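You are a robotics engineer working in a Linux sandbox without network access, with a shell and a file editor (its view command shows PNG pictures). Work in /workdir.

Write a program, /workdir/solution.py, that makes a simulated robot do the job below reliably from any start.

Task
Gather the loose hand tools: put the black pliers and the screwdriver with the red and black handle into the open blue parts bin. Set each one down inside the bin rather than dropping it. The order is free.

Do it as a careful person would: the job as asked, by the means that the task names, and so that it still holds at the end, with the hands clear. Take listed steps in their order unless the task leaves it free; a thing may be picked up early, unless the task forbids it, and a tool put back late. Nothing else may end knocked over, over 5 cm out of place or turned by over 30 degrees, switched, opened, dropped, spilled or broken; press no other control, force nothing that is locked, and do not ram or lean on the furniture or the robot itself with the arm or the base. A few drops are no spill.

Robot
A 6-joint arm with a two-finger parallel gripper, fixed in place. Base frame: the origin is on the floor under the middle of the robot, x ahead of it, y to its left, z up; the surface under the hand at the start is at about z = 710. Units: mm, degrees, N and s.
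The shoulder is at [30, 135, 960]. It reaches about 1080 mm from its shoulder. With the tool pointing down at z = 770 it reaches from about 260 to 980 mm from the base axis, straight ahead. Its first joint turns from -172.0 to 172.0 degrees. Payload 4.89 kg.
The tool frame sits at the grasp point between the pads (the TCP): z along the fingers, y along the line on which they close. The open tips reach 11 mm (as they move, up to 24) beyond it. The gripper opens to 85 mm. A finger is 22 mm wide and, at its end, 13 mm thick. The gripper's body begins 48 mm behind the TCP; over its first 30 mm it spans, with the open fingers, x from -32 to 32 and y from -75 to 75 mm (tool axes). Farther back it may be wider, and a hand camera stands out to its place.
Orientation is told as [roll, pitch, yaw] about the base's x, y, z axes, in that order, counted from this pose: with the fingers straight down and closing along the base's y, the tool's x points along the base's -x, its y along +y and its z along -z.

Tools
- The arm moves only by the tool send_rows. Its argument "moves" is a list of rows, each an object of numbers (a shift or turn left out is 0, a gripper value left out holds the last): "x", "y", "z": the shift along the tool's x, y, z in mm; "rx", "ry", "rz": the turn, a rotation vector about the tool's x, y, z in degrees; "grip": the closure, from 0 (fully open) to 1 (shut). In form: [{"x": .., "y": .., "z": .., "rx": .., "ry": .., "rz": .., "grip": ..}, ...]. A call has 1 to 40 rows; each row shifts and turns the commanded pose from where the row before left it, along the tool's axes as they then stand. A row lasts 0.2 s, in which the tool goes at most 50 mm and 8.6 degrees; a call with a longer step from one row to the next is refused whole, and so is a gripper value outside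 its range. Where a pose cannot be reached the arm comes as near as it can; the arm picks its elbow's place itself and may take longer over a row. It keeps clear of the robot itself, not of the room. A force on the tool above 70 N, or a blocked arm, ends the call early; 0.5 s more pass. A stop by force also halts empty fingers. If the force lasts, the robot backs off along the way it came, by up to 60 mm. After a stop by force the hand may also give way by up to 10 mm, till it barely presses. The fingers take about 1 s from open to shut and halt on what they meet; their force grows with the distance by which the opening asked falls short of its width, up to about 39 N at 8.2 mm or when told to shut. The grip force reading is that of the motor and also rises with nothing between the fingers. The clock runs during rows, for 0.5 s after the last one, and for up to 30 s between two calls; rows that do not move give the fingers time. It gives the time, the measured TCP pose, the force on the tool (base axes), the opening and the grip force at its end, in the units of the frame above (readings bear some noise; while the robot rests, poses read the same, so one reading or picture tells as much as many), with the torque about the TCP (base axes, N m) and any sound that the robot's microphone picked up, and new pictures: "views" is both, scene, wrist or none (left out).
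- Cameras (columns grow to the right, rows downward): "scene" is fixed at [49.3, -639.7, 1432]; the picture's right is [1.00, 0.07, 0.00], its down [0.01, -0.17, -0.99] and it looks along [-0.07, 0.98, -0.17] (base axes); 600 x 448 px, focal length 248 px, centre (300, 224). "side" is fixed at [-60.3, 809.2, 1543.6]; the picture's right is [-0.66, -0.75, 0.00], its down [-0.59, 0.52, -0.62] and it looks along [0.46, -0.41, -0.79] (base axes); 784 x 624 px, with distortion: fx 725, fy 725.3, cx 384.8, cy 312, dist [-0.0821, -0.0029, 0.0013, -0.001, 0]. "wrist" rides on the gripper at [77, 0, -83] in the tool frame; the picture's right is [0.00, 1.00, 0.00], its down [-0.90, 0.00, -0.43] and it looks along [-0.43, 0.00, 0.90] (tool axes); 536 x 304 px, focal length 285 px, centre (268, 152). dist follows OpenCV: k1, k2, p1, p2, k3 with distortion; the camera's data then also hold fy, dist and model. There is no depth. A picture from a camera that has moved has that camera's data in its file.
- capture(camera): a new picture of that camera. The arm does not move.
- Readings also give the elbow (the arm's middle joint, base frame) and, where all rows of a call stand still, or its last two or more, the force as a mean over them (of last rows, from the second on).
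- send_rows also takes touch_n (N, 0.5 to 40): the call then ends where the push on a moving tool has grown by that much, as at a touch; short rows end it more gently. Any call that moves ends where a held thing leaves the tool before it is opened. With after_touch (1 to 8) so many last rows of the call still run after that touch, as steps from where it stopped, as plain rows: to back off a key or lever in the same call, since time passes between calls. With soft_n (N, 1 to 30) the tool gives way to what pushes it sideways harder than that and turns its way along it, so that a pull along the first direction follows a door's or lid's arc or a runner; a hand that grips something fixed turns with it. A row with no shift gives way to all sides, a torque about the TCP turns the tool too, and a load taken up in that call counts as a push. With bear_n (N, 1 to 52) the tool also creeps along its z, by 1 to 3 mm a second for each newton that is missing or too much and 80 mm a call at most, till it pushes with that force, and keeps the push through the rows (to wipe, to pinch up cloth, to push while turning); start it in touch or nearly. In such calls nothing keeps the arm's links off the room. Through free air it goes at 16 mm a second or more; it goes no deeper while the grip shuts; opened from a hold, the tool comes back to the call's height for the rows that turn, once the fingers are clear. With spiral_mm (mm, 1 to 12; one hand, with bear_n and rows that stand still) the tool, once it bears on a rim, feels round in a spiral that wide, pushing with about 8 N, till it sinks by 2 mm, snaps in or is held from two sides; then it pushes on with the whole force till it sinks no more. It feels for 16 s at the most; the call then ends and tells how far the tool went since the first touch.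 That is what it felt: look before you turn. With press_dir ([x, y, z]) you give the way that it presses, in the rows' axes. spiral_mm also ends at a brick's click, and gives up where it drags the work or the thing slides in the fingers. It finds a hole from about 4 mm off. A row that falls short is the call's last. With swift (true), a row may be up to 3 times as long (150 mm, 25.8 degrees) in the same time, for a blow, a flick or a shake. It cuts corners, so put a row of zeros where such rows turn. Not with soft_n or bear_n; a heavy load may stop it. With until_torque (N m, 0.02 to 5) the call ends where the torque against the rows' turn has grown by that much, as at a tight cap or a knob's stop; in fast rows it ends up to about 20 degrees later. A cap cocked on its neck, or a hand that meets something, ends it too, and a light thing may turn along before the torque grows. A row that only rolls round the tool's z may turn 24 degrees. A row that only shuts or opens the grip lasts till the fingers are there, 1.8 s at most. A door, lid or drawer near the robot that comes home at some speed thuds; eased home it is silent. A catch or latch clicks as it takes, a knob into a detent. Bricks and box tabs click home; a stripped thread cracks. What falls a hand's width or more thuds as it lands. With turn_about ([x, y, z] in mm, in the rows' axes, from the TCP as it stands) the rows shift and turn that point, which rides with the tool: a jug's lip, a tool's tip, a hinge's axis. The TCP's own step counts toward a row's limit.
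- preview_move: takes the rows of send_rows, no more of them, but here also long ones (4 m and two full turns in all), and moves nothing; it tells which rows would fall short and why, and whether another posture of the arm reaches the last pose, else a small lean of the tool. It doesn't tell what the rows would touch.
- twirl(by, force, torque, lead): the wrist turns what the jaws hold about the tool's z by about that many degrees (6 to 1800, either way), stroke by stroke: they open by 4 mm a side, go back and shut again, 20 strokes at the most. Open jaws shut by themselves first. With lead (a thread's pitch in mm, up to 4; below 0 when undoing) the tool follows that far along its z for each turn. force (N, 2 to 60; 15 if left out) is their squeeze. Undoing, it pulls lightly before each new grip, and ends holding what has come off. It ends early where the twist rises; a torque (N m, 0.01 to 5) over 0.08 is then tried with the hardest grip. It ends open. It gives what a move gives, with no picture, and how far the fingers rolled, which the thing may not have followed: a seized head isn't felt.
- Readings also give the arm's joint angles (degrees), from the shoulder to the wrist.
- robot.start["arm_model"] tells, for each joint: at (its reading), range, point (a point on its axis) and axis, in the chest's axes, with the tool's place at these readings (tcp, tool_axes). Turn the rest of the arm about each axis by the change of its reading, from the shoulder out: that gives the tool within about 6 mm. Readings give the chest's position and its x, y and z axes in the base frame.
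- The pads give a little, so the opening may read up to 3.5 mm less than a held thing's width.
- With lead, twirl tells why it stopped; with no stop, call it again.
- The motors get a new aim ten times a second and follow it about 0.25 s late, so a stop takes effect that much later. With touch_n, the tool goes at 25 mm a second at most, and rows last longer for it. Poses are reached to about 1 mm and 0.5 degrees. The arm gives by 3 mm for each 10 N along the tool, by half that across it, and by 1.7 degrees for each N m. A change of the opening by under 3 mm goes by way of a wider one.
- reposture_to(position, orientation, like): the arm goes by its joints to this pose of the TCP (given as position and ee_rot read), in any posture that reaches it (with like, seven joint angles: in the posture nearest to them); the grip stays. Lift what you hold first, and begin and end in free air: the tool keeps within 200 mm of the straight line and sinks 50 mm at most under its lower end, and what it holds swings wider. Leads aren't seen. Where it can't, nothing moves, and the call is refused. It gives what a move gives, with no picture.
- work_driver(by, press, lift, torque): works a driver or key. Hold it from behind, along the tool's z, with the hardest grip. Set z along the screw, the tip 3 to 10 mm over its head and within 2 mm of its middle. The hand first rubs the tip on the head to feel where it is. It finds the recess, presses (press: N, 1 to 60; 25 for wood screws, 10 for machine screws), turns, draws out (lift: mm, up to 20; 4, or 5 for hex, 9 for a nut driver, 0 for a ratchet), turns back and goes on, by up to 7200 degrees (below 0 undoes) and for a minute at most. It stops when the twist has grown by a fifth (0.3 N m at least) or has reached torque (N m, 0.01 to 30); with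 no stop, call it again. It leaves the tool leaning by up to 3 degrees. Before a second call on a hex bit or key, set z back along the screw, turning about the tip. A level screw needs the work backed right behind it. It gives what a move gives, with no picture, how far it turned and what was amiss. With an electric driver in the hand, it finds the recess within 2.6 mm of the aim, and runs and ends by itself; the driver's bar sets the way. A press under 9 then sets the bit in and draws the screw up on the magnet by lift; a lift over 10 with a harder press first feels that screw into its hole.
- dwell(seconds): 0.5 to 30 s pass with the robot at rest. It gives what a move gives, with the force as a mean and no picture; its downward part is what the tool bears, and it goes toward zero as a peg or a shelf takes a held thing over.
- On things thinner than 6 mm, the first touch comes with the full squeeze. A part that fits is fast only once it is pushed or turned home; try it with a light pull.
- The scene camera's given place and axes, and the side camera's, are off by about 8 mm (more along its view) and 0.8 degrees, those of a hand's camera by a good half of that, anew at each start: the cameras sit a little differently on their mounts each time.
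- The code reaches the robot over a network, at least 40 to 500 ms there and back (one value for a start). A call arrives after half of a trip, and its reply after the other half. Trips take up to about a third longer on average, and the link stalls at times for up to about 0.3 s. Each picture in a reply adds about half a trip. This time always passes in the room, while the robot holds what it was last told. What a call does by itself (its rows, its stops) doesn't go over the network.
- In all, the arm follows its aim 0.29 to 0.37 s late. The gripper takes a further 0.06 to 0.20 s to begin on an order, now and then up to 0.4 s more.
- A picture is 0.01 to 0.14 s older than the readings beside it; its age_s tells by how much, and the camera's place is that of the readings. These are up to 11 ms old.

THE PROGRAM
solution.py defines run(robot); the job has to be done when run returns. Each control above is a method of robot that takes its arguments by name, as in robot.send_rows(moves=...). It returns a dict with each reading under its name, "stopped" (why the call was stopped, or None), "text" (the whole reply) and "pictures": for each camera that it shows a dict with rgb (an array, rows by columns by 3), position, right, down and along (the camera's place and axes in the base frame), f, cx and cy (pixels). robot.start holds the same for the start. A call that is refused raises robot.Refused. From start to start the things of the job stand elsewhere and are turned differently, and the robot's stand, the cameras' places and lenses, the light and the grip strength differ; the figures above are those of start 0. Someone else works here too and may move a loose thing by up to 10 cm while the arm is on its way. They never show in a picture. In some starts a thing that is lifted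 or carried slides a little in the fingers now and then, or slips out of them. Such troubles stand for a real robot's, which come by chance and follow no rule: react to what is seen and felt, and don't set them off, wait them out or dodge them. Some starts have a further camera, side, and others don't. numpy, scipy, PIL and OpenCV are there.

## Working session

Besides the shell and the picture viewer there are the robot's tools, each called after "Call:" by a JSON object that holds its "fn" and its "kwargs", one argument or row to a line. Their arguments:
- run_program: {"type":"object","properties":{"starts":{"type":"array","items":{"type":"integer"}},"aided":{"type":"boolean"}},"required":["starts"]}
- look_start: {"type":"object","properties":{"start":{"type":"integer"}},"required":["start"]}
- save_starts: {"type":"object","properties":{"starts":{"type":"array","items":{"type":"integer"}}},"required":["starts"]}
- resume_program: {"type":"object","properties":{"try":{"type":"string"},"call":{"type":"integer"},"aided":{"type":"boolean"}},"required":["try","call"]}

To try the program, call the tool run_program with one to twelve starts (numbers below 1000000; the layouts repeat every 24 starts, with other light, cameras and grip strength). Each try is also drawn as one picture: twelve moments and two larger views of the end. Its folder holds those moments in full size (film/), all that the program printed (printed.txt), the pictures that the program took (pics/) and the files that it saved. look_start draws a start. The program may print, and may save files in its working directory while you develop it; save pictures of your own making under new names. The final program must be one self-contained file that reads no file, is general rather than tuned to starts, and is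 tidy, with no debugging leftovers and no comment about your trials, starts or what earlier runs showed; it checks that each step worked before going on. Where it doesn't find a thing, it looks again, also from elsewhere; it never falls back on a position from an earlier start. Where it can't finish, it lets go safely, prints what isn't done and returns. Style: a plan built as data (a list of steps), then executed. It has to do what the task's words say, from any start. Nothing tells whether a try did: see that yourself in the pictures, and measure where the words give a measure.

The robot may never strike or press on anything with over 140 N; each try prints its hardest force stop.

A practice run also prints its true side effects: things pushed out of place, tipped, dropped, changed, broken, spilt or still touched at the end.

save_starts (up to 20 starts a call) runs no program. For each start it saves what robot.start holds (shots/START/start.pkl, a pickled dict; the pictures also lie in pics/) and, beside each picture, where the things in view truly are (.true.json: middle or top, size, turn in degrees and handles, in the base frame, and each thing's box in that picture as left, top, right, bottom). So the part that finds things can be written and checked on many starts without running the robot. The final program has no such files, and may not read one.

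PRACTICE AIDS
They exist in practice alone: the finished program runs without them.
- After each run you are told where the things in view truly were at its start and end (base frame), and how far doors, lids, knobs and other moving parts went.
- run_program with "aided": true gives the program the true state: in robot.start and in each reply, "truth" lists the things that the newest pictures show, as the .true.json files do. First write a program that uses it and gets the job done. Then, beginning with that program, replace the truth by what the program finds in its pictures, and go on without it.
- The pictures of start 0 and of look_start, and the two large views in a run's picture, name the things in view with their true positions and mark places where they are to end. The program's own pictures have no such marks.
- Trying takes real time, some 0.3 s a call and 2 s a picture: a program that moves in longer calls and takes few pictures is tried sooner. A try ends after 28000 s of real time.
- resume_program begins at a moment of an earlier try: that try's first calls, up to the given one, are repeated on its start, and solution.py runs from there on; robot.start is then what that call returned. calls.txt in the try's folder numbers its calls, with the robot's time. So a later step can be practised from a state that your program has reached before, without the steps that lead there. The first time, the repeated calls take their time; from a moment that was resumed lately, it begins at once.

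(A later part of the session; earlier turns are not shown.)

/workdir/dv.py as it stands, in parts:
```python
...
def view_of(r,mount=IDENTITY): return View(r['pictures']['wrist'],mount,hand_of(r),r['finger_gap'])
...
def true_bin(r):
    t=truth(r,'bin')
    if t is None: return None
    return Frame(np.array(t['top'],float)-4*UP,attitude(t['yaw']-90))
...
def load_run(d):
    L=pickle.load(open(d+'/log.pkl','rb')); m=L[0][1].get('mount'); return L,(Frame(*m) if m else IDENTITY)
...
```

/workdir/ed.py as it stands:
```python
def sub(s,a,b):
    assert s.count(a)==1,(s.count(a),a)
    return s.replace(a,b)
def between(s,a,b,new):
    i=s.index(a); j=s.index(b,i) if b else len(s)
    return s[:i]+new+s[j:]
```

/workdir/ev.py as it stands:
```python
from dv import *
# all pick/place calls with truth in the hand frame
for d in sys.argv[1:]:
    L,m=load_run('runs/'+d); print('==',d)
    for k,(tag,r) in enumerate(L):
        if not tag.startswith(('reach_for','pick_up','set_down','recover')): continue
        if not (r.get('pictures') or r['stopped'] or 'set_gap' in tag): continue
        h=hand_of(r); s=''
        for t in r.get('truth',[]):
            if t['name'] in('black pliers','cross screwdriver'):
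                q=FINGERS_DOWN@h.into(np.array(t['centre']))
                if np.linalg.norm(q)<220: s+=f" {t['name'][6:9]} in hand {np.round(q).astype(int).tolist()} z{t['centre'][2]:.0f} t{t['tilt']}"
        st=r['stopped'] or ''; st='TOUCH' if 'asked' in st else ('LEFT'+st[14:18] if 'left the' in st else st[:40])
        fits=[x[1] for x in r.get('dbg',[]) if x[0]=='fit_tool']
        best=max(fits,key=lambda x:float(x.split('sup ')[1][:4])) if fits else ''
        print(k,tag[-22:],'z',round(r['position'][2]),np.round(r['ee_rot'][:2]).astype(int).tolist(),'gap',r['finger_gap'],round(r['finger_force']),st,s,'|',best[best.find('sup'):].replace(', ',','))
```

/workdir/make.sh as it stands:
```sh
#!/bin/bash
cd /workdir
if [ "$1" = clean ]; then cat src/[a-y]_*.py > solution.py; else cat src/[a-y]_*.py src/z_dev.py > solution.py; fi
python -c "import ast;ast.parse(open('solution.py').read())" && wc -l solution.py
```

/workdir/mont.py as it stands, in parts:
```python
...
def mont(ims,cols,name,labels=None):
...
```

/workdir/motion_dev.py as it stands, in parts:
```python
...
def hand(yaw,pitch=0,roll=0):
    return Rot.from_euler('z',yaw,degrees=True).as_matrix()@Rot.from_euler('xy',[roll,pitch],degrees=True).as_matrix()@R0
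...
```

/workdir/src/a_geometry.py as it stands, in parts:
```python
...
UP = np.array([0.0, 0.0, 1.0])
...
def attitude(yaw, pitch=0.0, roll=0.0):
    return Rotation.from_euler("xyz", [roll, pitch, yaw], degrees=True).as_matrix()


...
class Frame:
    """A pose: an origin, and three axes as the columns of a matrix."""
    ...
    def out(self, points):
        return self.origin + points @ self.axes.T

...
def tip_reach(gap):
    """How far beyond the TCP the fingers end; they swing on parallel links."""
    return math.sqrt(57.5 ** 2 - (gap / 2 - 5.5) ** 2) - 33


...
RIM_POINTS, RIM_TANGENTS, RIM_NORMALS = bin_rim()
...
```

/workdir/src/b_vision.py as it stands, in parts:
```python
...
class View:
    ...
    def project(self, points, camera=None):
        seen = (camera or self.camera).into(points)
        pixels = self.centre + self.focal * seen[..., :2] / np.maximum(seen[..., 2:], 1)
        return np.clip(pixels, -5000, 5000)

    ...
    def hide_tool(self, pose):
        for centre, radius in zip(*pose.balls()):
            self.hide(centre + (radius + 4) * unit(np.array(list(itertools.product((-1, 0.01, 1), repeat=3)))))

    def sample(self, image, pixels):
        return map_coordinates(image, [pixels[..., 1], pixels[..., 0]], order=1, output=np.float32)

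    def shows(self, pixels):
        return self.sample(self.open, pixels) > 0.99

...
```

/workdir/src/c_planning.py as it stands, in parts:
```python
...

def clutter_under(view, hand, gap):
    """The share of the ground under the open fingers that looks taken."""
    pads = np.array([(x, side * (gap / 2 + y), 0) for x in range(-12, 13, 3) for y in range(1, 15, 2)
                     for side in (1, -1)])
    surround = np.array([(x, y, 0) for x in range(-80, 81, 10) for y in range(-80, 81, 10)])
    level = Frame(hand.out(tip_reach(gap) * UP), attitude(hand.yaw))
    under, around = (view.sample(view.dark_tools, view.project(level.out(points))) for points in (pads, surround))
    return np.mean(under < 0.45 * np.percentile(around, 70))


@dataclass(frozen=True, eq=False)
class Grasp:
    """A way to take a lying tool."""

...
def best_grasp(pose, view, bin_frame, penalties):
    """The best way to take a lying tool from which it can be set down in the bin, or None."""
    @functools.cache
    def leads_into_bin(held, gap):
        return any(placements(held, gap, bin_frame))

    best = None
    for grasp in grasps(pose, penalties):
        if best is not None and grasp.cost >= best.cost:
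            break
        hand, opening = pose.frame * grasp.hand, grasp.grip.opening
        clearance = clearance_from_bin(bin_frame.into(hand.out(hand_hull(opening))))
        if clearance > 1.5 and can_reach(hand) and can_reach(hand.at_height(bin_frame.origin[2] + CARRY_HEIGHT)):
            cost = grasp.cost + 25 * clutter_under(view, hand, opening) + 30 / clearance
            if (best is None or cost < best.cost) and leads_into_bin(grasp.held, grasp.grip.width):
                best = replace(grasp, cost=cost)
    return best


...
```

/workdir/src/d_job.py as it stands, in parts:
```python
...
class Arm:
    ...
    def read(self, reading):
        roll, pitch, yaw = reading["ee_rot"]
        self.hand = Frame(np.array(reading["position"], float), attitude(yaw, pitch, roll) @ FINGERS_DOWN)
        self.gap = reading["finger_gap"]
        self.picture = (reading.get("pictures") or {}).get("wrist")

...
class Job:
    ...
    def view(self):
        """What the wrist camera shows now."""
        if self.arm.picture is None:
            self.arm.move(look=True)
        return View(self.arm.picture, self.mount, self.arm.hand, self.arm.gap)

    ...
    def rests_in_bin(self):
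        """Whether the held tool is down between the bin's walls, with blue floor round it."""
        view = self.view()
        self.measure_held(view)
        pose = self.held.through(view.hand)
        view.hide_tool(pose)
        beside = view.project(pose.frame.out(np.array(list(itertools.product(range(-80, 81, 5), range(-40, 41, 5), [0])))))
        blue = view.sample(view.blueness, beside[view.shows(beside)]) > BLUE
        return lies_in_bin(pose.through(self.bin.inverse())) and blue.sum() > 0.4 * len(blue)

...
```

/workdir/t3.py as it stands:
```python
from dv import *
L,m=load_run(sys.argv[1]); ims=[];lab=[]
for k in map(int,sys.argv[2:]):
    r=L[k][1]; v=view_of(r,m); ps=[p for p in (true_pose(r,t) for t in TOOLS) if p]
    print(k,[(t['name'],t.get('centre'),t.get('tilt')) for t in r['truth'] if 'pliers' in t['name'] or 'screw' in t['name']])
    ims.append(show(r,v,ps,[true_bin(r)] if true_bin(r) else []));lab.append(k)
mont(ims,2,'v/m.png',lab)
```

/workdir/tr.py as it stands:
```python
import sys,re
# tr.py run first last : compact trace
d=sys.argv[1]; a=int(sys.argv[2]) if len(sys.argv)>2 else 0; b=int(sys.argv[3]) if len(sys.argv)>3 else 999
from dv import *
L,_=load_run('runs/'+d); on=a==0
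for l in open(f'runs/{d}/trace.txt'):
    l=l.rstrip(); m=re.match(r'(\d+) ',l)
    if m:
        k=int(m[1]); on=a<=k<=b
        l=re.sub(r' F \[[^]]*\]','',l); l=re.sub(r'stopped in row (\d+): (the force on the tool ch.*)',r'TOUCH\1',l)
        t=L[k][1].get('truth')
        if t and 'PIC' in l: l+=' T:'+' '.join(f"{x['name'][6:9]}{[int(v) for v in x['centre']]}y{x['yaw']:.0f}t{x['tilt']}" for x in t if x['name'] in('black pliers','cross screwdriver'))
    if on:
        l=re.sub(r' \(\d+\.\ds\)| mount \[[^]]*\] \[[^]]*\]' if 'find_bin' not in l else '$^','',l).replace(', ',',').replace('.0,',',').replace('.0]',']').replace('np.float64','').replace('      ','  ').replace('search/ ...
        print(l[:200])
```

View /workdir/runs/009_start1/film.png

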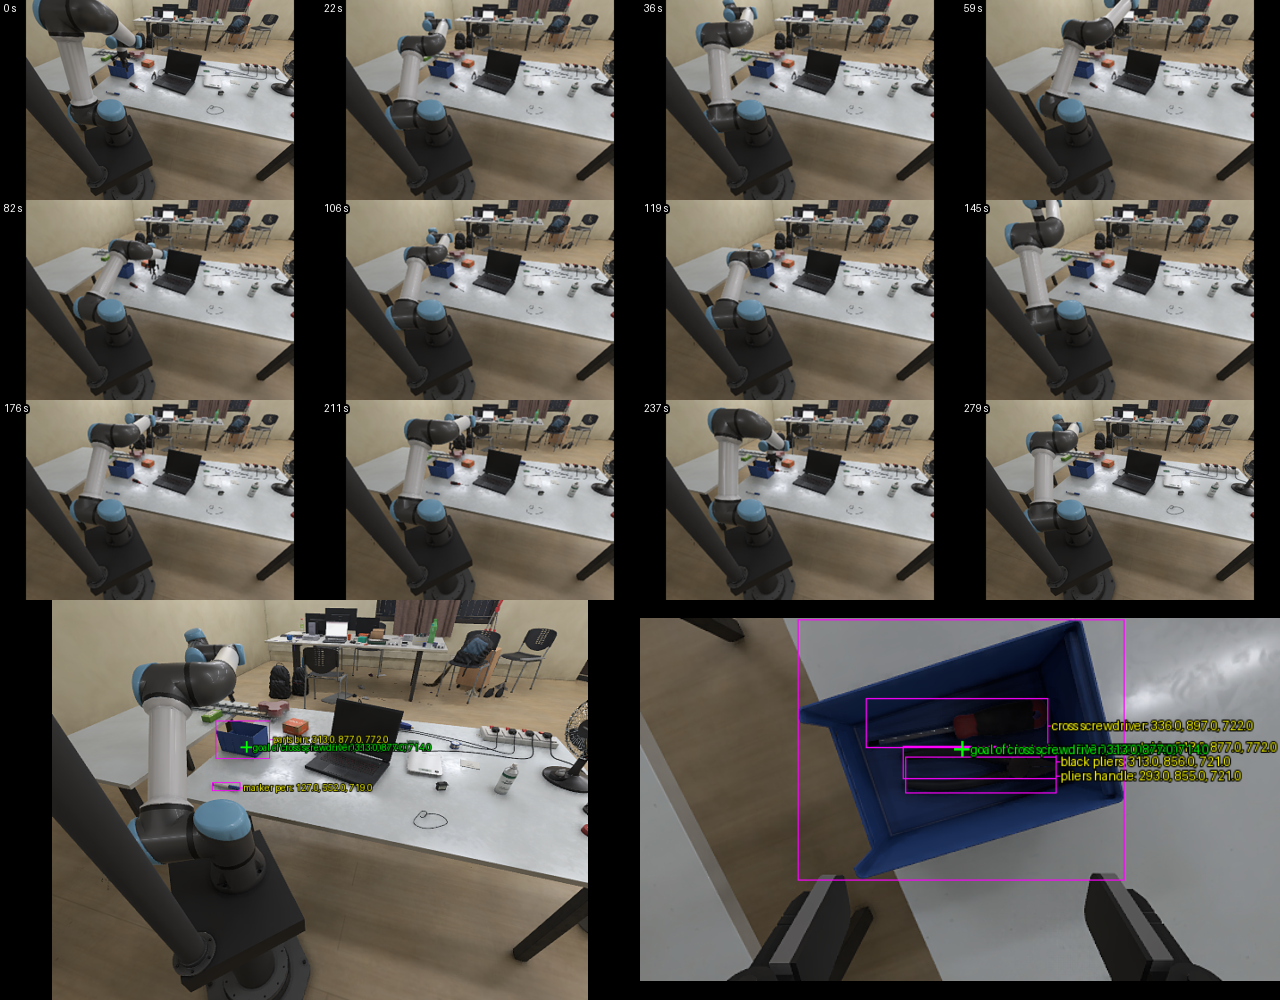

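```bash
cd /workdir && grep -E '^(13|14|15|16|17|18) ' runs/009_start18/trace.txt | cut -c1-200; python t3.py runs/009_start18 13 17
```

```text
13 reach_for 69.0 err [-0.9, -1.3, 1.1] [654.8, 616.2, 764.9] [0.1, -0.2, 66.2] F [-0.1, 0.0, 0.5] gap 20.2 0.1 j -29.2 PIC  
14 reach_for 71.0 err [-0.9, -1.1, 1.1] [654.8, 616.2, 764.9] [0.1, -0.2, 66.2] F [0.0, -0.1, 0.9] gap 20.2 0.0 j -29.2   
15 reach_for/feel_down 73.2 err [-0.9, -1.2, 1.2] [654.9, 616.1, 742.4] [0.1, -0.2, 66.2] F [-0.1, 0.4, -0.9] gap 20.2 0.0 j -29.2   
16 reach_for/feel_down 75.5 err [-0.5, -1.0, 0.0] [655.4, 616.4, 737.2] [0.0, -0.2, 66.2] F [0.1, 0.6, 1.3] gap 20.2 0.1 j -29.2  stopped in row 7: the force on the tool changed by as much a 
17 reach_for 77.0 err [-0.5, -1.0, -0.8] [655.3, 616.4, 737.9] [0.1, -0.2, 66.2] F [-0.5, -0.3, 0.0] gap 20.2 0.0 j -29.2 PIC  
18 pick_up/set_gap 78.7 err [-0.4, -1.0, -0.7] [655.4, 616.4, 738.0] [0.1, -0.2, 66.2] F [-0.1, -0.5, 0.1] gap 13.0 36.2 j -29.2   
13 [('black pliers', [642.0, 641.0, 717.0], 0), ('cross screwdriver', [389.0, 283.0, 725.0], 0), ('pliers handle', [654.0, 625.0, 717.0], None)]
17 [('black pliers', [642.0, 641.0, 717.0], 0), ('cross screwdriver', [389.0, 283.0, 725.0], 0), ('pliers handle', [654.0, 625.0, 717.0], None)]
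```

View /workdir/v/m.png

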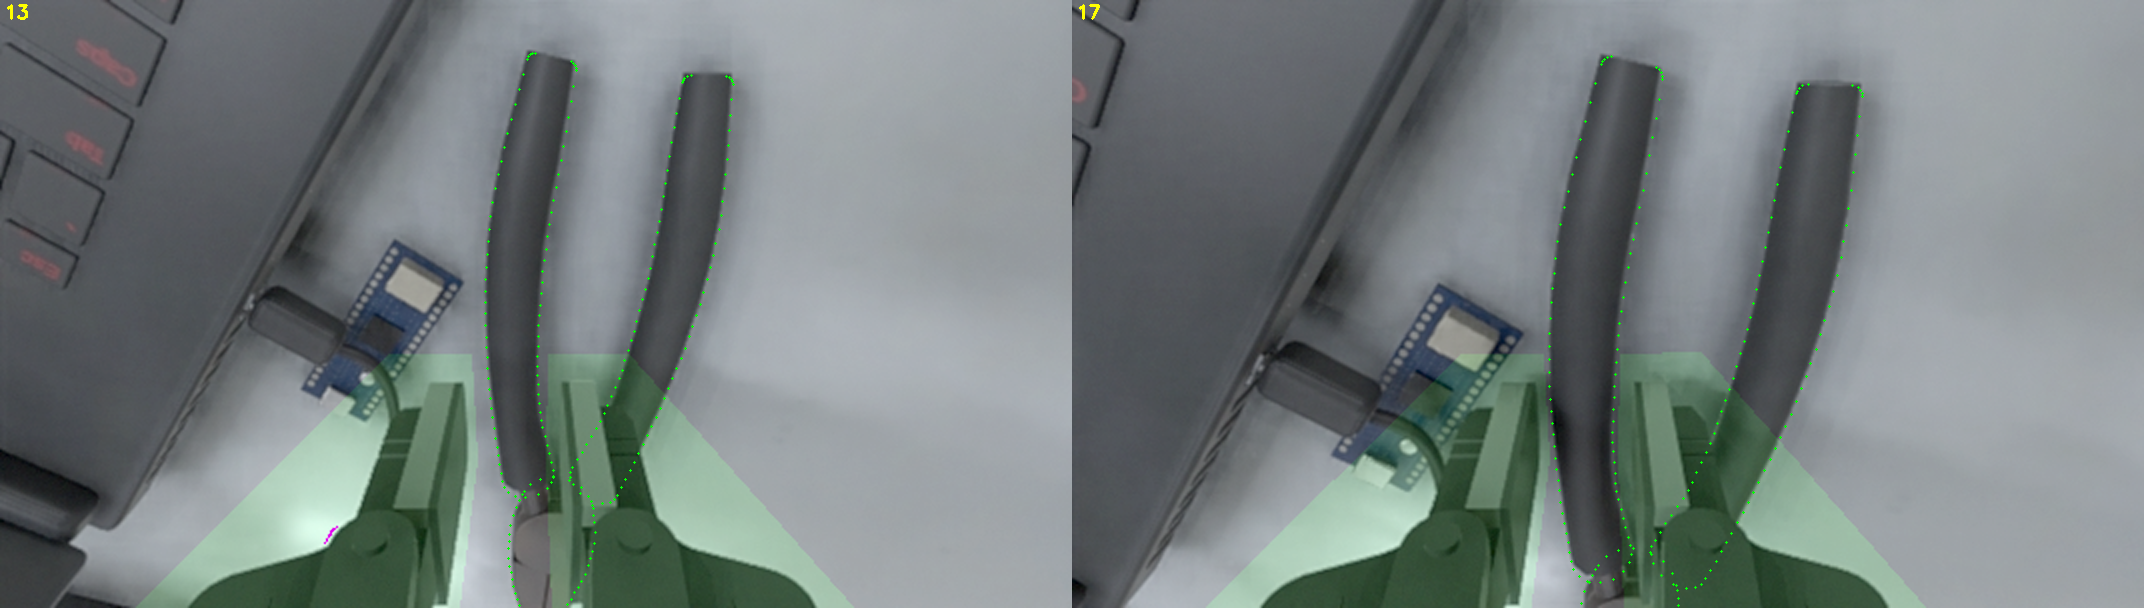

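Call:
{"fn": "run_program", "kwargs": {
  "starts": [2,4,6,9,11,12],
  "aided": true
}}

```text
start 2: the program ran to its end; ended at 199 s after 51 calls; force stops 0; side effects: none; picture: runs/010_start2/film.png
truly, at the start (base frame, mm): black pliers middle [641.0, 570.0, 717.0], turned -120.0 degrees; parts bin top [291.0, 694.0, 714.0], turned 177.0 degrees; cross screwdriver middle [336.0, 350.0, 725.0], turned -24.0 degrees; space bar middle [714.0, 341.0, 731.0], slid to -0.0 (shut 0.0, open 2.0); black laptop middle [753.0, 325.0, 720.0], turned -60.0 degrees; laptop power button middle [899.0, 248.0, 731.0], slid to -0.0 (shut 0.0, open 2.0); black wire middle [824.0, -155.0, 712.0]; black laptop lid middle [889.0, 404.0, 858.0], turned to 107.0 degrees (shut 0.0, open 105.0)
truly, at the end (base frame, mm): black pliers middle [312.0, 709.0, 721.0], turned -113.0 degrees; parts bin top [291.0, 694.0, 714.0], turned 177.0 degrees; cross screwdriver middle [269.0, 704.0, 729.0], turned -105.0 degrees; parts bin middle [291.0, 694.0, 772.0], turned 177.0 degrees; pliers handle middle [326.0, 695.0, 721.0], turned to 0.7 degrees (shut 0.0, open 30.0); marker pen middle [162.0, 446.0, 719.0], turned -45.0 degrees
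truly, parts that move: space bar slides from 0 (shut) to 2 (open) mm: -0 at the start, -0 to -0 on the way, -0 at the end; laptop power button slides from 0 (shut) to 2 (open) mm: -0 at the start, -0 to -0 on the way, -0 at the end; black laptop lid turns from 0 (shut) to 105 (open) degrees: 107 at the start, 107 to 107 on the way, 107 at the end; orange box lid turns from 0 (shut) to 120 (open) degrees: 2 at the start, 2 to 2 on the way, 2 at the end; pliers handle turns from 0 (shut) to 30 (open) degrees: -0 at the start, -0 to 0.8 on the way, 0.7 at the end
Done: pliers set down in the bin.
Done: screwdriver set down in the bin.

start 4: the program ran to its end; ended at 193 s after 48 calls; force stops 0; side effects: none; picture: runs/010_start4/film.png
truly, at the start (base frame, mm): black pliers middle [642.0, 570.0, 717.0], turned -120.0 degrees; parts bin top [330.0, 575.0, 714.0], turned 47.0 degrees; cross screwdriver middle [374.0, 265.0, 725.0], turned -39.0 degrees; marker pen middle [163.0, 445.0, 719.0], turned -45.0 degrees; parts bin middle [330.0, 575.0, 772.0], turned 47.0 degrees
truly, at the end (base frame, mm): black pliers middle [355.0, 577.0, 721.0], turned -63.0 degrees; parts bin top [330.0, 575.0, 714.0], turned 47.0 degrees; cross screwdriver middle [317.0, 563.0, 729.0], turned -62.0 degrees; parts bin middle [330.0, 575.0, 772.0], turned 47.0 degrees; pliers handle middle [375.0, 579.0, 721.0], turned to 0.7 degrees (shut 0.0, open 30.0); marker pen middle [163.0, 445.0, 719.0], turned -45.0 degrees
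truly, parts that move: pliers handle turns from 0 (shut) to 30 (open) degrees: -0 at the start, -0 to 0.8 on the way, 0.7 at the end; black laptop lid turns from 0 (shut) to 105 (open) degrees: 107 at the start, 107 to 107 on the way, 107 at the end; space bar slides from 0 (shut) to 2 (open) mm: -0 at the start, -0 to -0 on the way, -0 at the end; orange box lid turns from 0 (shut) to 120 (open) degrees: 2 at the start, 2 to 2 on the way, 2 at the end
Done: pliers set down in the bin.
Done: screwdriver set down in the bin.

start 6: the program ran to its end; ended at 267 s after 71 calls; force stops 0; side effects: none; picture: runs/010_start6/film.png
truly, at the start (base frame, mm): black pliers middle [642.0, 641.0, 717.0], turned -120.0 degrees; parts bin top [251.0, 788.0, 714.0], turned -69.0 degrees; cross screwdriver middle [413.0, 577.0, 725.0], turned 157.0 degrees; marker pen middle [163.0, 516.0, 719.0], turned -45.0 degrees; parts bin middle [251.0, 788.0, 772.0], turned -69.0 degrees
truly, at the end (base frame, mm): black pliers middle [220.0, 814.0, 721.0], turned -139.0 degrees; parts bin top [251.0, 788.0, 714.0], turned -69.0 degrees; cross screwdriver middle [256.0, 779.0, 729.0], turned -147.0 degrees; parts bin middle [251.0, 788.0, 772.0], turned -69.0 degrees; pliers handle middle [227.0, 795.0, 721.0], turned to 0.0 degrees (shut 0.0, open 30.0); marker pen middle [163.0, 516.0, 719.0], turned -45.0 degrees
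truly, parts that move: orange box lid turns from 0 (shut) to 120 (open) degrees: 2 at the start, 2 to 2 on the way, 2 at the end; pliers handle turns from 0 (shut) to 30 (open) degrees: -0 at the start, -0 to 0.7 on the way, 0 at the end; black laptop lid turns from 0 (shut) to 105 (open) degrees: 107 at the start, 107 to 107 on the way, 107 at the end; space bar slides from 0 (shut) to 2 (open) mm: -0 at the start, -0 to -0 on the way, -0 at the end
Trying to put the pair of pliers into the bin: it slipped out of the fingers.
Trying to put the screwdriver into the bin: it slipped out of the fingers.
Done: pliers set down in the bin.
Done: screwdriver set down in the bin.

start 9: the program ran to its end; ended at 212 s after 54 calls; force stops 0; side effects: none; picture: runs/010_start9/film.png
truly, at the start (base frame, mm): black pliers middle [712.0, 641.0, 717.0], turned -120.0 degrees; parts bin top [397.0, 716.0, 714.0], turned -45.0 degrees; cross screwdriver middle [501.0, 512.0, 725.0], turned -176.0 degrees; marker pen middle [233.0, 516.0, 719.0], turned -45.0 degrees; parts bin middle [397.0, 716.0, 772.0], turned -45.0 degrees
truly, at the end (base frame, mm): black pliers middle [400.0, 690.0, 721.0], turned -154.0 degrees; parts bin top [397.0, 716.0, 714.0], turned -45.0 degrees; cross screwdriver middle [373.0, 731.0, 726.0], turned -159.0 degrees; parts bin middle [397.0, 716.0, 772.0], turned -45.0 degrees; pliers handle middle [401.0, 670.0, 721.0], turned to 0.3 degrees (shut 0.0, open 30.0); marker pen middle [233.0, 516.0, 719.0], turned -45.0 degrees
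truly, parts that move: pliers handle turns from 0 (shut) to 30 (open) degrees: -0 at the start, -0 to 1.2 on the way, 0.3 at the end; orange box lid turns from 0 (shut) to 120 (open) degrees: 2 at the start, 2 to 2 on the way, 2 at the end; black laptop lid turns from 0 (shut) to 105 (open) degrees: 107 at the start, 107 to 107 on the way, 107 at the end; space bar slides from 0 (shut) to 2 (open) mm: -0 at the start, -0 to -0 on the way, -0 at the end
Trying to put the screwdriver into the bin: it is no longer where it was seen.
Done: pliers set down in the bin.
Done: screwdriver set down in the bin.

start 11: the program ran to its end; ended at 290 s after 70 calls; force stops 0; side effects: none; picture: runs/010_start11/film.png
truly, at the start (base frame, mm): black pliers middle [606.0, 605.0, 717.0], turned -120.0 degrees; parts bin top [185.0, 725.0, 714.0], turned 75.0 degrees; cross screwdriver middle [280.0, 403.0, 725.0], turned -165.0 degrees; pliers handle middle [619.0, 590.0, 717.0], turned to -0.0 degrees (shut 0.0, open 30.0); space bar middle [678.0, 376.0, 731.0], slid to -0.0 (shut 0.0, open 2.0); laptop charging plug middle [663.0, 545.0, 722.0], turned 117.0 degrees; blue circuit board middle [650.0, 563.0, 714.0], turned 31.0 degrees; black laptop middle [718.0, 360.0, 720.0], turned -60.0 degrees; laptop charging cord middle [694.0, 636.0, 716.0]; marker pen middle [127.0, 481.0, 719.0], turned -45.0 degrees; black laptop lid middle [854.0, 439.0, 858.0], turned to 107.0 degrees (shut 0.0, open 105.0); cut cable tie middle [648.0, 751.0, 711.0]; parts bin middle [185.0, 725.0, 772.0], turned 75.0 degrees; cut cable tie middle [664.0, 746.0, 711.0]
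truly, at the end (base frame, mm): black pliers middle [195.0, 689.0, 721.0], turned 5.0 degrees; parts bin top [185.0, 725.0, 714.0], turned 76.0 degrees; cross screwdriver middle [186.0, 743.0, 730.0], turned 6.0 degrees; parts bin middle [185.0, 725.0, 772.0], turned 76.0 degrees; pliers handle middle [201.0, 707.0, 721.0], turned to 0.0 degrees (shut 0.0, open 30.0); marker pen middle [127.0, 481.0, 719.0], turned -45.0 degrees
truly, parts that move: pliers handle turns from 0 (shut) to 30 (open) degrees: -0 at the start, -0 to 0.5 on the way, 0 at the end; space bar slides from 0 (shut) to 2 (open) mm: -0 at the start, -0 to -0 on the way, -0 at the end; black laptop lid turns from 0 (shut) to 105 (open) degrees: 107 at the start, 107 to 107 on the way, 107 at the end; orange box lid turns from 0 (shut) to 120 (open) degrees: 2 at the start, 2 to 2 on the way, 2 at the end
Trying to put the pair of pliers into the bin: it slipped out of the fingers.
Trying to put the screwdriver into the bin: it is no longer where it was seen.
Done: pliers set down in the bin.
Done: screwdriver set down in the bin.

start 12: the program ran to its end; ended at 196 s after 46 calls; force stops 0; side effects: none; picture: runs/010_start12/film.png
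truly, at the start (base frame, mm): black pliers middle [677.0, 676.0, 717.0], turned -120.0 degrees; parts bin top [434.0, 724.0, 714.0], turned -121.0 degrees; cross screwdriver middle [468.0, 345.0, 725.0], turned 74.0 degrees; marker pen middle [198.0, 552.0, 719.0], turned -45.0 degrees; parts bin middle [434.0, 724.0, 772.0], turned -121.0 degrees
truly, at the end (base frame, mm): black pliers middle [413.0, 716.0, 721.0], turned 128.0 degrees; parts bin top [434.0, 724.0, 714.0], turned -121.0 degrees; cross screwdriver middle [452.0, 739.0, 729.0], turned 128.0 degrees; parts bin middle [434.0, 724.0, 772.0], turned -121.0 degrees; pliers handle middle [393.0, 709.0, 721.0], turned to 2.1 degrees (shut 0.0, open 30.0); marker pen middle [198.0, 552.0, 719.0], turned -45.0 degrees
truly, parts that move: pliers handle turns from 0 (shut) to 30 (open) degrees: -0 at the start, -0 to 2.2 on the way, 2.1 at the end; orange box lid turns from 0 (shut) to 120 (open) degrees: 2 at the start, 2 to 2 on the way, 2 at the end; space bar slides from 0 (shut) to 2 (open) mm: -0 at the start, -0 to -0 on the way, -0 at the end; black laptop lid turns from 0 (shut) to 105 (open) degrees: 107 at the start, 107 to 107 on the way, 107 at the end
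Done: pliers set down in the bin.
Done: screwdriver set down in the bin.
```

```bash
cd /workdir && python - <<'EOF'
from ed import *
p='src/c_planning.py'; s=open(p).read()
s=between(s,'def clutter_under','@dataclass(frozen=True, eq=False)\nclass Grasp','''def clutter_under(view, hand, gap):
    """The share of the ground under and just round the open fingers that looks unlike the ground near by."""
    pads = np.array([(x, side * (gap / 2 + y), 0) for x in range(-16, 17, 4) for y in range(1, 20, 3)
                     for side in (1, -1)])
    surround = np.array([(x, y, 0) for x in range(-60, 61, 8) for y in range(-60, 61, 8)])
    level = Frame(hand.out(tip_reach(gap) * UP), attitude(hand.yaw))
    under, around = (view.project(level.out(points)) for points in (pads, surround))
    darker = view.sample(view.brightness, under) < 0.5 * np.median(view.sample(view.brightness, around))
    tinted = np.abs(view.sample(view.blueness, under) - np.median(view.sample(view.blueness, around))) > 0.13
    return np.mean((darker | tinted) & view.shows(under))


''')
s=sub(s,'''    best = None
    for grasp''','''    view.hide_tool(pose)
    best = None
    for grasp''')
s=sub(s,'25 * clutter_under','40 * clutter_under')
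open(p,'w').write(s)
EOF
./make.sh; python ev.py 010_start{2,4,6,9,11,12} 009_start{5,7} | grep -E '==|LEFT|gap 0|rests_in|let_go|sup 0\.[0-5]' | cut -c1-190 | sed 's/in hand//g; s/down\/rests_in_bin\/view/rests/; s/et_down\/let_go\/set_gap/letgo/'
```

```text
1286 solution.py
== 010_start2
27 rests z 740 [2, 0] gap 13.2 37   pli  [16, -9, -18] z722 t1 | sup 0.89 inhand [16.0,-15.8,-15.8] [-1.0,2.7,4.3]
28 letgo z 740 [2, 0] gap 20.0 0   pli  [16, -9, -19] z721 t0 | 
47 rests z 742 [10, -8] gap 32.2 37   pli  [-33, -40, -10] z721 t0 scr  [-47, 2, -6] z730 t2 | sup 0.79 inhand [-48.1,1.8,-8.3] [-0.0,6.8,179.7]
48 letgo z 742 [10, -9] gap 39.4 0   pli  [-33, -40, -10] z721 t0 scr  [-47, 2, -7] z729 t0 | 
== 010_start4
23 rests z 739 [1, 0] gap 12.7 34   pli  [16, -9, -18] z721 t1 | sup 0.93 inhand [16.1,-16.2,-18.6] [-0.4,1.8,4.3]
24 letgo z 740 [1, 0] gap 20.0 0   pli  [16, -9, -18] z721 t0 | 
44 rests z 741 [0, -1] gap 33.6 34   pli  [-53, -41, -20] z721 t0 scr  [-48, -1, -12] z729 t1 | sup 0.82 inhand [-49.5,-0.3,-9.0] [-0.0,-0.6,-179.8]
45 letgo z 741 [0, -1] gap 40.3 0   pli  [-53, -42, -19] z721 t0 scr  [-48, -1, -11] z729 t0 | 
== 010_start6
20 pick_up z 837 [0, 0] gap 0.0 24 LEFT 10:  pli  [20, 8, -120] z717 t0 | 
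36 rests z 740 [1, 1] gap 12.9 32   pli  [17, 23, -19] z721 t1 | sup 0.90 inhand [15.9,15.8,-19.0] [-1.3,0.3,-4.5]
37 letgo z 740 [1, 1] gap 20.0 0   pli  [17, 23, -19] z721 t0 | 
51 set_down/line_up/carry z 889 [0, 0] gap 0.0 24 LEFT 11:  pli  [-86, 103, -168] z721 t0 scr  [-38, -79, -164] z725 t22 | 
67 rests z 742 [0, 0] gap 33.4 31   pli  [-57, 51, -20] z721 t0 scr  [-48, 2, -12] z729 t20 | sup 0.82 inhand [-48.9,-0.2,-8.1] [0.0,-1.4,179.9]
68 letgo z 742 [0, 0] gap 39.8 0   pli  [-57, 53, -20] z721 t0 scr  [-48, 3, -12] z729 t22 | 
== 010_start9
25 rests z 745 [0, -1] gap 13.0 30   pli  [16, -9, -20] z725 t6 scr  [50, -210, -22] z725 t0 | sup 0.93 inhand [16.4,-15.3,-21.2] [1.2,2.7,4.8]
26 letgo z 745 [0, -1] gap 20.0 0   pli  [16, -8, -24] z721 t0 scr  [50, -210, -22] z725 t0 | 
33 reach_for z 781 [0, 0] gap 48.1 0   scr  [-73, -52, -59] z722 t101 | sup 0.00 inhand [-48.2,0.6,-55.8] [-0.1,-0.0,179.7]
50 rests z 741 [0, 4] gap 29.8 30   pli  [-47, -46, -23] z721 t0 scr  [-55, 3, -15] z730 t101 | sup 0.90 inhand [-53.9,-0.9,-15.0] [0.0,2.2,-178.2]
51 letgo z 741 [0, 4] gap 36.9 0   pli  [-47, -46, -24] z721 t0 scr  [-56, 3, -19] z726 t101 | 
== 010_start11
24 pick_up z 809 [0, 0] gap 0.0 18 LEFT 8:   pli  [17, -9, -92] z717 t0 | 
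40 rests z 745 [1, -1] gap 12.9 26   pli  [18, 23, -23] z723 t4 | sup 0.93 inhand [17.7,17.1,-20.4] [-1.5,2.8,-3.3]
41 letgo z 745 [1, -1] gap 20.0 0   pli  [18, 21, -25] z721 t0 | 
49 reach_for z 783 [0, 0] gap 48.3 0   scr  [-72, -97, -57] z726 t43 | sup 0.00 inhand [-49.3,-1.6,-56.9] [0.1,-0.0,179.9]
66 rests z 741 [-5, -8] gap 32.0 26   pli  [-54, 53, -8] z721 t0 scr  [-46, -4, -6] z729 t51 | sup 0.86 inhand [-46.3,0.5,-3.7] [-0.0,-5.0,-179.1]
67 letgo z 741 [-5, -8] gap 39.1 0   pli  [-54, 53, -8] z721 t0 scr  [-46, -2, -5] z730 t43 | 
== 010_start12
24 rests z 741 [2, 1] gap 12.9 38   pli  [16, -9, -18] z722 t2 | sup 0.86 inhand [16.6,-18.5,-19.1] [0.4,-0.8,5.2]
25 letgo z 741 [2, 1] gap 20.0 0   pli  [16, -9, -19] z721 t0 | 
42 rests z 741 [5, -9] gap 33.8 38   pli  [-57, -43, -8] z721 t0 scr  [-48, 2, -5] z729 t4 | sup 0.97 inhand [-50.4,0.9,-4.9] [0.1,-2.3,176.4]
43 letgo z 741 [5, -9] gap 41.4 0   pli  [-57, -43, -8] z721 t0 scr  [-48, 2, -5] z729 t0 | 
== 009_start5
31 rests z 742 [1, 1] gap 12.6 32   pli  [19, 23, -21] z721 t1 | sup 0.90 inhand [17.1,16.5,-22.2] [-0.6,0.3,-4.2]
32 letgo z 742 [1, 0] gap 20.1 0   pli  [19, 23, -22] z721 t0 | 
44 reach_for z 781 [0, 0] gap 48.0 0   scr  [54, -87, -56] z725 t0 | sup 0.00 inhand [49.0,-0.5,-57.4] [0.0,-0.0,0.2]
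70 rests z 757 [-15, 7] gap 33.2 32   pli  [41, 53, -19] z721 t0 scr  [48, 0, -12] z740 t16 | sup 0.85 inhand [46.8,-0.4,-12.6] [-0.0,1.5,-1.2]
71 letgo z 758 [-15, 7] gap 40.4 0   pli  [41, 53, -19] z721 t0 scr  [48, 4, -22] z729 t0 | 
== 009_start7
23 rests z 741 [1, 0] gap 13.1 41   pli  [13, -9, -19] z721 t1 | sup 0.90 inhand [14.6,-15.9,-19.4] [-0.8,1.8,4.8]
24 letgo z 741 [2, -1] gap 20.2 0   pli  [14, -8, -20] z721 t0 | 
41 reach_for z 786 [0, -15] gap 48.5 0   scr  [-116, 46, -32] z725 t0 | sup 0.00 inhand [-57.8,-0.8,-46.4] [0.0,-15.1,-179.7]
58 rests z 743 [5, -11] gap 33.3 40   pli  [-54, -38, -9] z721 t0 scr  [-46, 0, -1] z733 t4 | sup 0.84 inhand [-47.5,-0.5,-0.8] [0.1,-12.9,179.7]
59 letgo z 743 [5, -11] gap 40.0 0   pli  [-54, -38, -9] z721 t0 scr  [-47, -1, -5] z729 t0 | 
```

```bash
cd /workdir && python tr.py 009_start5 44 71 | grep -vE 'spot_tool|spot_bin' | sed 's/ err \[[^]]*\]//' | cut -c1-170 | tail -48; python t3.py runs/009_start5 66 70 >/dev/null
```

```text
44 reach_for 213.0 [394.4,657.9,781.4] [0,0,59] gap 48.0 0.1 j -6.4 PIC T:pli[212,846,721]y-146t0 scr[497,659,725]y52t0
  fit_tool sd [420,699.6,724] [0,-0,59.2] sp 0.0 sup 0.00 inhand [49,-0.5,-57.4] [0,-0,0.2]
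RECOVER <run_path>.Setback: it is no longer where it was seen
45 recover/recover/rise 215.6 [395.4,657.2,885.6] [0,0,59] gap 48.0 0.2 j -6.5
46 find_tool/look/rise 217.9 [394.2,657.1,1008.8] [0,0,59] gap 48.0 0.1 j -6.4
47 find_tool/look 221.9 [385.9,739.6,1008.3] [0,17,132.3] gap 84.5 0.0 j -70.0 PIC T:pli[212,846,721]y-146t0 scr[497,659,725]y52t0
  fit_bin [239.9,819.1,708.6] [0,0,-166.1] sup 0.00 ov 0.82
48 find_tool/identify/find_bin/look 226.0 [196.8,798.1,1008.7] [0,17,-152.8] gap 84.5 0.1 j -134.1 PIC T:pli[212,846,721]y-146t0 scr[497,659,725]y52t0
49 find_tool/identify/find_bin/look 235.3 [256.4,772.9,1031.2] [-0.1,16.9,-72.9] gap 84.5 0.1 j 136.6
50 find_tool/identify/find_bin/look 236.6 [256.4,772.9,1031.2] [-0.1,16.9,-72.9] gap 84.5 0.1 j 136.6 PIC T:pli[212,846,721]y-146t0 scr[497,659,725]y52t0
51 find_tool/identify/find_bin/look 245.7 [196.6,796.5,1030] [0.1,16.9,-153.3] gap 84.5 0.0 j -133.5
52 find_tool/identify/find_bin/look 246.9 [196.6,796.5,1030] [0.1,16.9,-153.3] gap 84.5 0.1 j -133.5 PIC T:pli[212,846,721]y-146t0 scr[497,659,725]y52t0
  fit_bin [240.1,819.1,708.6] [0,0,-166.1] sup 0.99 ov 0.94
  fit_tool sd [496.3,657.7,724] [0,-0,52.8] sp 0.0 sup 0.84 inhand [-45.9,-26.6,-311.3] [16.7,-3.1,-79.9]
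  fit_tool sd [438.2,575.8,724.1] [0,-0,-122.9] sp 0.0 sup 0.40 inhand [-66.4,71.5,-317.5] [-16.5,4.3,104.2]
  fit_tool sd [609.3,969.6,724.1] [0,0,114.4] sp 0.0 sup 0.40 inhand [102,-320,-266] [5.4,-16.1,-18.6]
53 find_tool/look 252.8 [466.7,695.1,1008.1] [-0.2,16.9,125.8] gap 84.5 0.1 j -70.1 PIC T:pli[212,846,721]y-146t0 scr[497,659,725]y52t0
  fit_bin [240.1,819.1,708.6] [0,0,-166.1] sup 0.00 ov 0.67
54 find_tool/identify/find_bin/look 257.1 [197.4,798.5,1008] [0,16.9,-153] gap 84.5 0.1 j -133.8 PIC T:pli[212,846,721]y-146t0 scr[497,659,725]y52t0
55 find_tool/identify/find_bin/look 266.5 [255.9,773.3,1030.6] [0.1,17,-72.9] gap 84.5 0.0 j 136.7
56 find_tool/identify/find_bin/look 267.6 [255.8,773.3,1030.6] [0.2,17,-72.9] gap 84.5 0.1 j 136.7 PIC T:pli[212,846,721]y-146t0 scr[497,659,725]y52t0
57 find_tool/identify/find_bin/look 276.8 [198,797.3,1031.5] [-0.3,16.7,-153.3] gap 84.5 0.0 j -133.7
58 find_tool/identify/find_bin/look 277.9 [198,797.3,1031.5] [-0.3,16.7,-153.3] gap 84.5 0.0 j -133.7 PIC T:pli[212,846,721]y-146t0 scr[497,659,725]y52t0
  fit_bin [240.1,819.2,708.6] [0,0,-166.1] sup 0.99 ov 0.94
  fit_tool sd [496.7,657.2,724] [0,-0,51.8] sp 0.0 sup 0.95 inhand [36.4,-1.2,-285.9] [16.3,-4.4,-74.7]
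  fit_tool sd [430.8,580.1,724.1] [0,-0,-132.8] sp 0.0 sup 0.42 inhand [13.4,97.4,-292.4] [-16.6,3.1,100.9]
  best_grasp (-48,0) sk 0 op 48 [-48,0,11.5] [0,0,0] cost 4.3
59 reach_for/travel 286.1 [463.8,615.5,885] [0,0.1,50.8] gap 48.1 0.1 j -4.5
60 reach_for 291.6 [467,620,781.8] [-0.1,-0.3,51.8] gap 48.1 0.0 j -5.4 PIC T:pli[212,846,721]y-146t0 scr[497,659,725]y52t0
  fit_tool sd [496.8,658.6,722.4] [-0,0.4,51.7] sp 0.0 sup 0.95 inhand [48.5,0.6,-59.7] [0.1,0.7,-0]
61 reach_for 293.6 [466.9,621.4,781] [-0.1,-0.3,51.8] gap 48.1 0.1 j -5.4
62 reach_for/feel_down 296.7 [467,621.6,736.6] [-0.1,-0.3,51.8] gap 48.1 0.1 j -5.4
63 reach_for/feel_down 298.9 [467.7,622.2,731.4] [-0.1,-0.3,51.8] gap 48.1 0.0 j -5.4  TOUCH6
64 reach_for 300.6 [467.1,620.6,736.8] [-0.1,-0.3,51.8] gap 48.1 0.1 j -5.4 PIC T:pli[212,846,721]y-146t0 scr[497,659,725]y52t0
  fit_tool sd [496.6,658.5,723.5] [-0,0.7,51.7] sp 0.0 sup 0.96 inhand [48,0.3,-13.5] [0.1,1,-0.1]
65 pick_up/set_gap 302.8 [467,620.5,736.8] [-0.2,-0.3,51.8] gap 33.2 32.4 j -5.4
66 pick_up 306.3 [467.1,620.2,886.4] [-0.1,-0.3,51.8] gap 33.2 33.0 j -5.4 PIC T:pli[212,846,721]y-146t0 scr[497,658,875]y52t1
  fit_tool sd [496.3,658,872.8] [-0.1,1.1,51.6] sp 0.0 sup 0.96 inhand [47.7,0.5,-13.8] [-0,1.4,-0.2]
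  best_placement tool [-3,11,18.8] [-15,7,-160] hand [41.3,24.3,36.9] [-14.9,5.7,-159.4] cost 2.2
67 set_down/line_up/carry 312.5 [203.6,783.9,887.5] [-14.8,5.6,34.6] gap 33.2 33.2 j 38.1 PIC T:pli[212,846,721]y-146t0 scr[244,808,871]y34t15
  fit_tool sd [242.5,807.1,872.9] [-14.8,5.1,34.2] sp 0.0 sup 0.77 inhand [46.4,-0.4,-10.6] [0,-0.4,-0.5]
  fit_bin [239.7,820.7,708.6] [0,0,-165] sup 0.60 ov 0.89
  best_placement tool [-3,12,19.3] [-15,7,-160] hand [40,24.7,35.4] [-15,7.5,-159.6] cost 2.2
68 set_down/line_up 316.6 [207.3,784.2,887.1] [-14.8,7.1,34.6] gap 33.2 33.0 j 37.4
69 set_down/feel_down 323.0 [208,787,757.4] [-14.8,7.1,34.6] gap 33.2 32.8 j 37.4  TOUCH28
70 set_down/rests_in_bin/view 324.4 [207.9,787,757.3] [-14.8,7.1,34.6] gap 33.2 32.5 j 37.4 PIC T:pli[212,846,721]y-146t0 scr[248,811,740]y34t16
  fit_tool sd [246.9,809.6,739.5] [-15,8.2,33.1] sp 0.0 sup 0.85 inhand [46.8,-0.4,-12.6] [-0,1.5,-1.2]
71 set_down/let_go/set_gap 326.1 [207.9,787,757.5] [-14.8,7.1,34.6] gap 40.4 0.4 j 37.4
```

```bash
cd /workdir && python - <<'EOF'
from dv import *
ims=[];lab=[]
for d,ks in (('009_start5',[47,53,67,70]),):
    L,m=load_run('runs/'+d); tb=[b for b in (true_bin(x[1]) for x in L[:12]) if b][-1]
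    for k in ks:
        r=L[k][1]; v=view_of(r,m); a=(255*(r['pictures']['wrist']['rgb']/255.)**.6).astype(np.uint8)
        for u in v.project(tb.out(RIM_POINTS)): cv2.circle(a,tuple(np.round(u).astype(int).tolist()),1,(255,255,0),-1)
        ims.append(a); lab.append(k)
        b=np.zeros_like(a); b[v.blueness>.07]=(90,90,90); b[v.blueness>.12]=(160,160,160); b[v.blueness>.18]=(0,0,255); ims.append(b); lab.append(k)
        print(k,r['contact_force'],r['ft_torque'])
    print(L[68][1]['contact_force'],L[68][1]['ft_torque'],L[69][1]['contact_force'],L[69][1]['ft_torque'],L[69][1]['stopped'])
mont(ims[0::2]+ims[1::2],4,'v/m.png',lab[0::2]+lab[1::2])
EOF
```

```text
47 [0.3, -1.3, 0.3] [0.0, 0.03, -0.03]
53 [-0.6, -0.2, -0.3] [0.0, 0.01, 0.02]
67 [0.0, 0.5, -1.5] [-0.03, 0.03, -0.02]
70 [0.0, -0.4, -0.9] [-0.01, 0.02, 0.01]
[0.0, -0.3, -2.4] [0.01, 0.06, -0.02] [-0.1, 0.0, 0.0] [0.03, 0.03, -0.02] stopped in row 28: the force on the tool changed by as much as was asked; the commanded pose now lies on the row's line, as far along as the tool got
```

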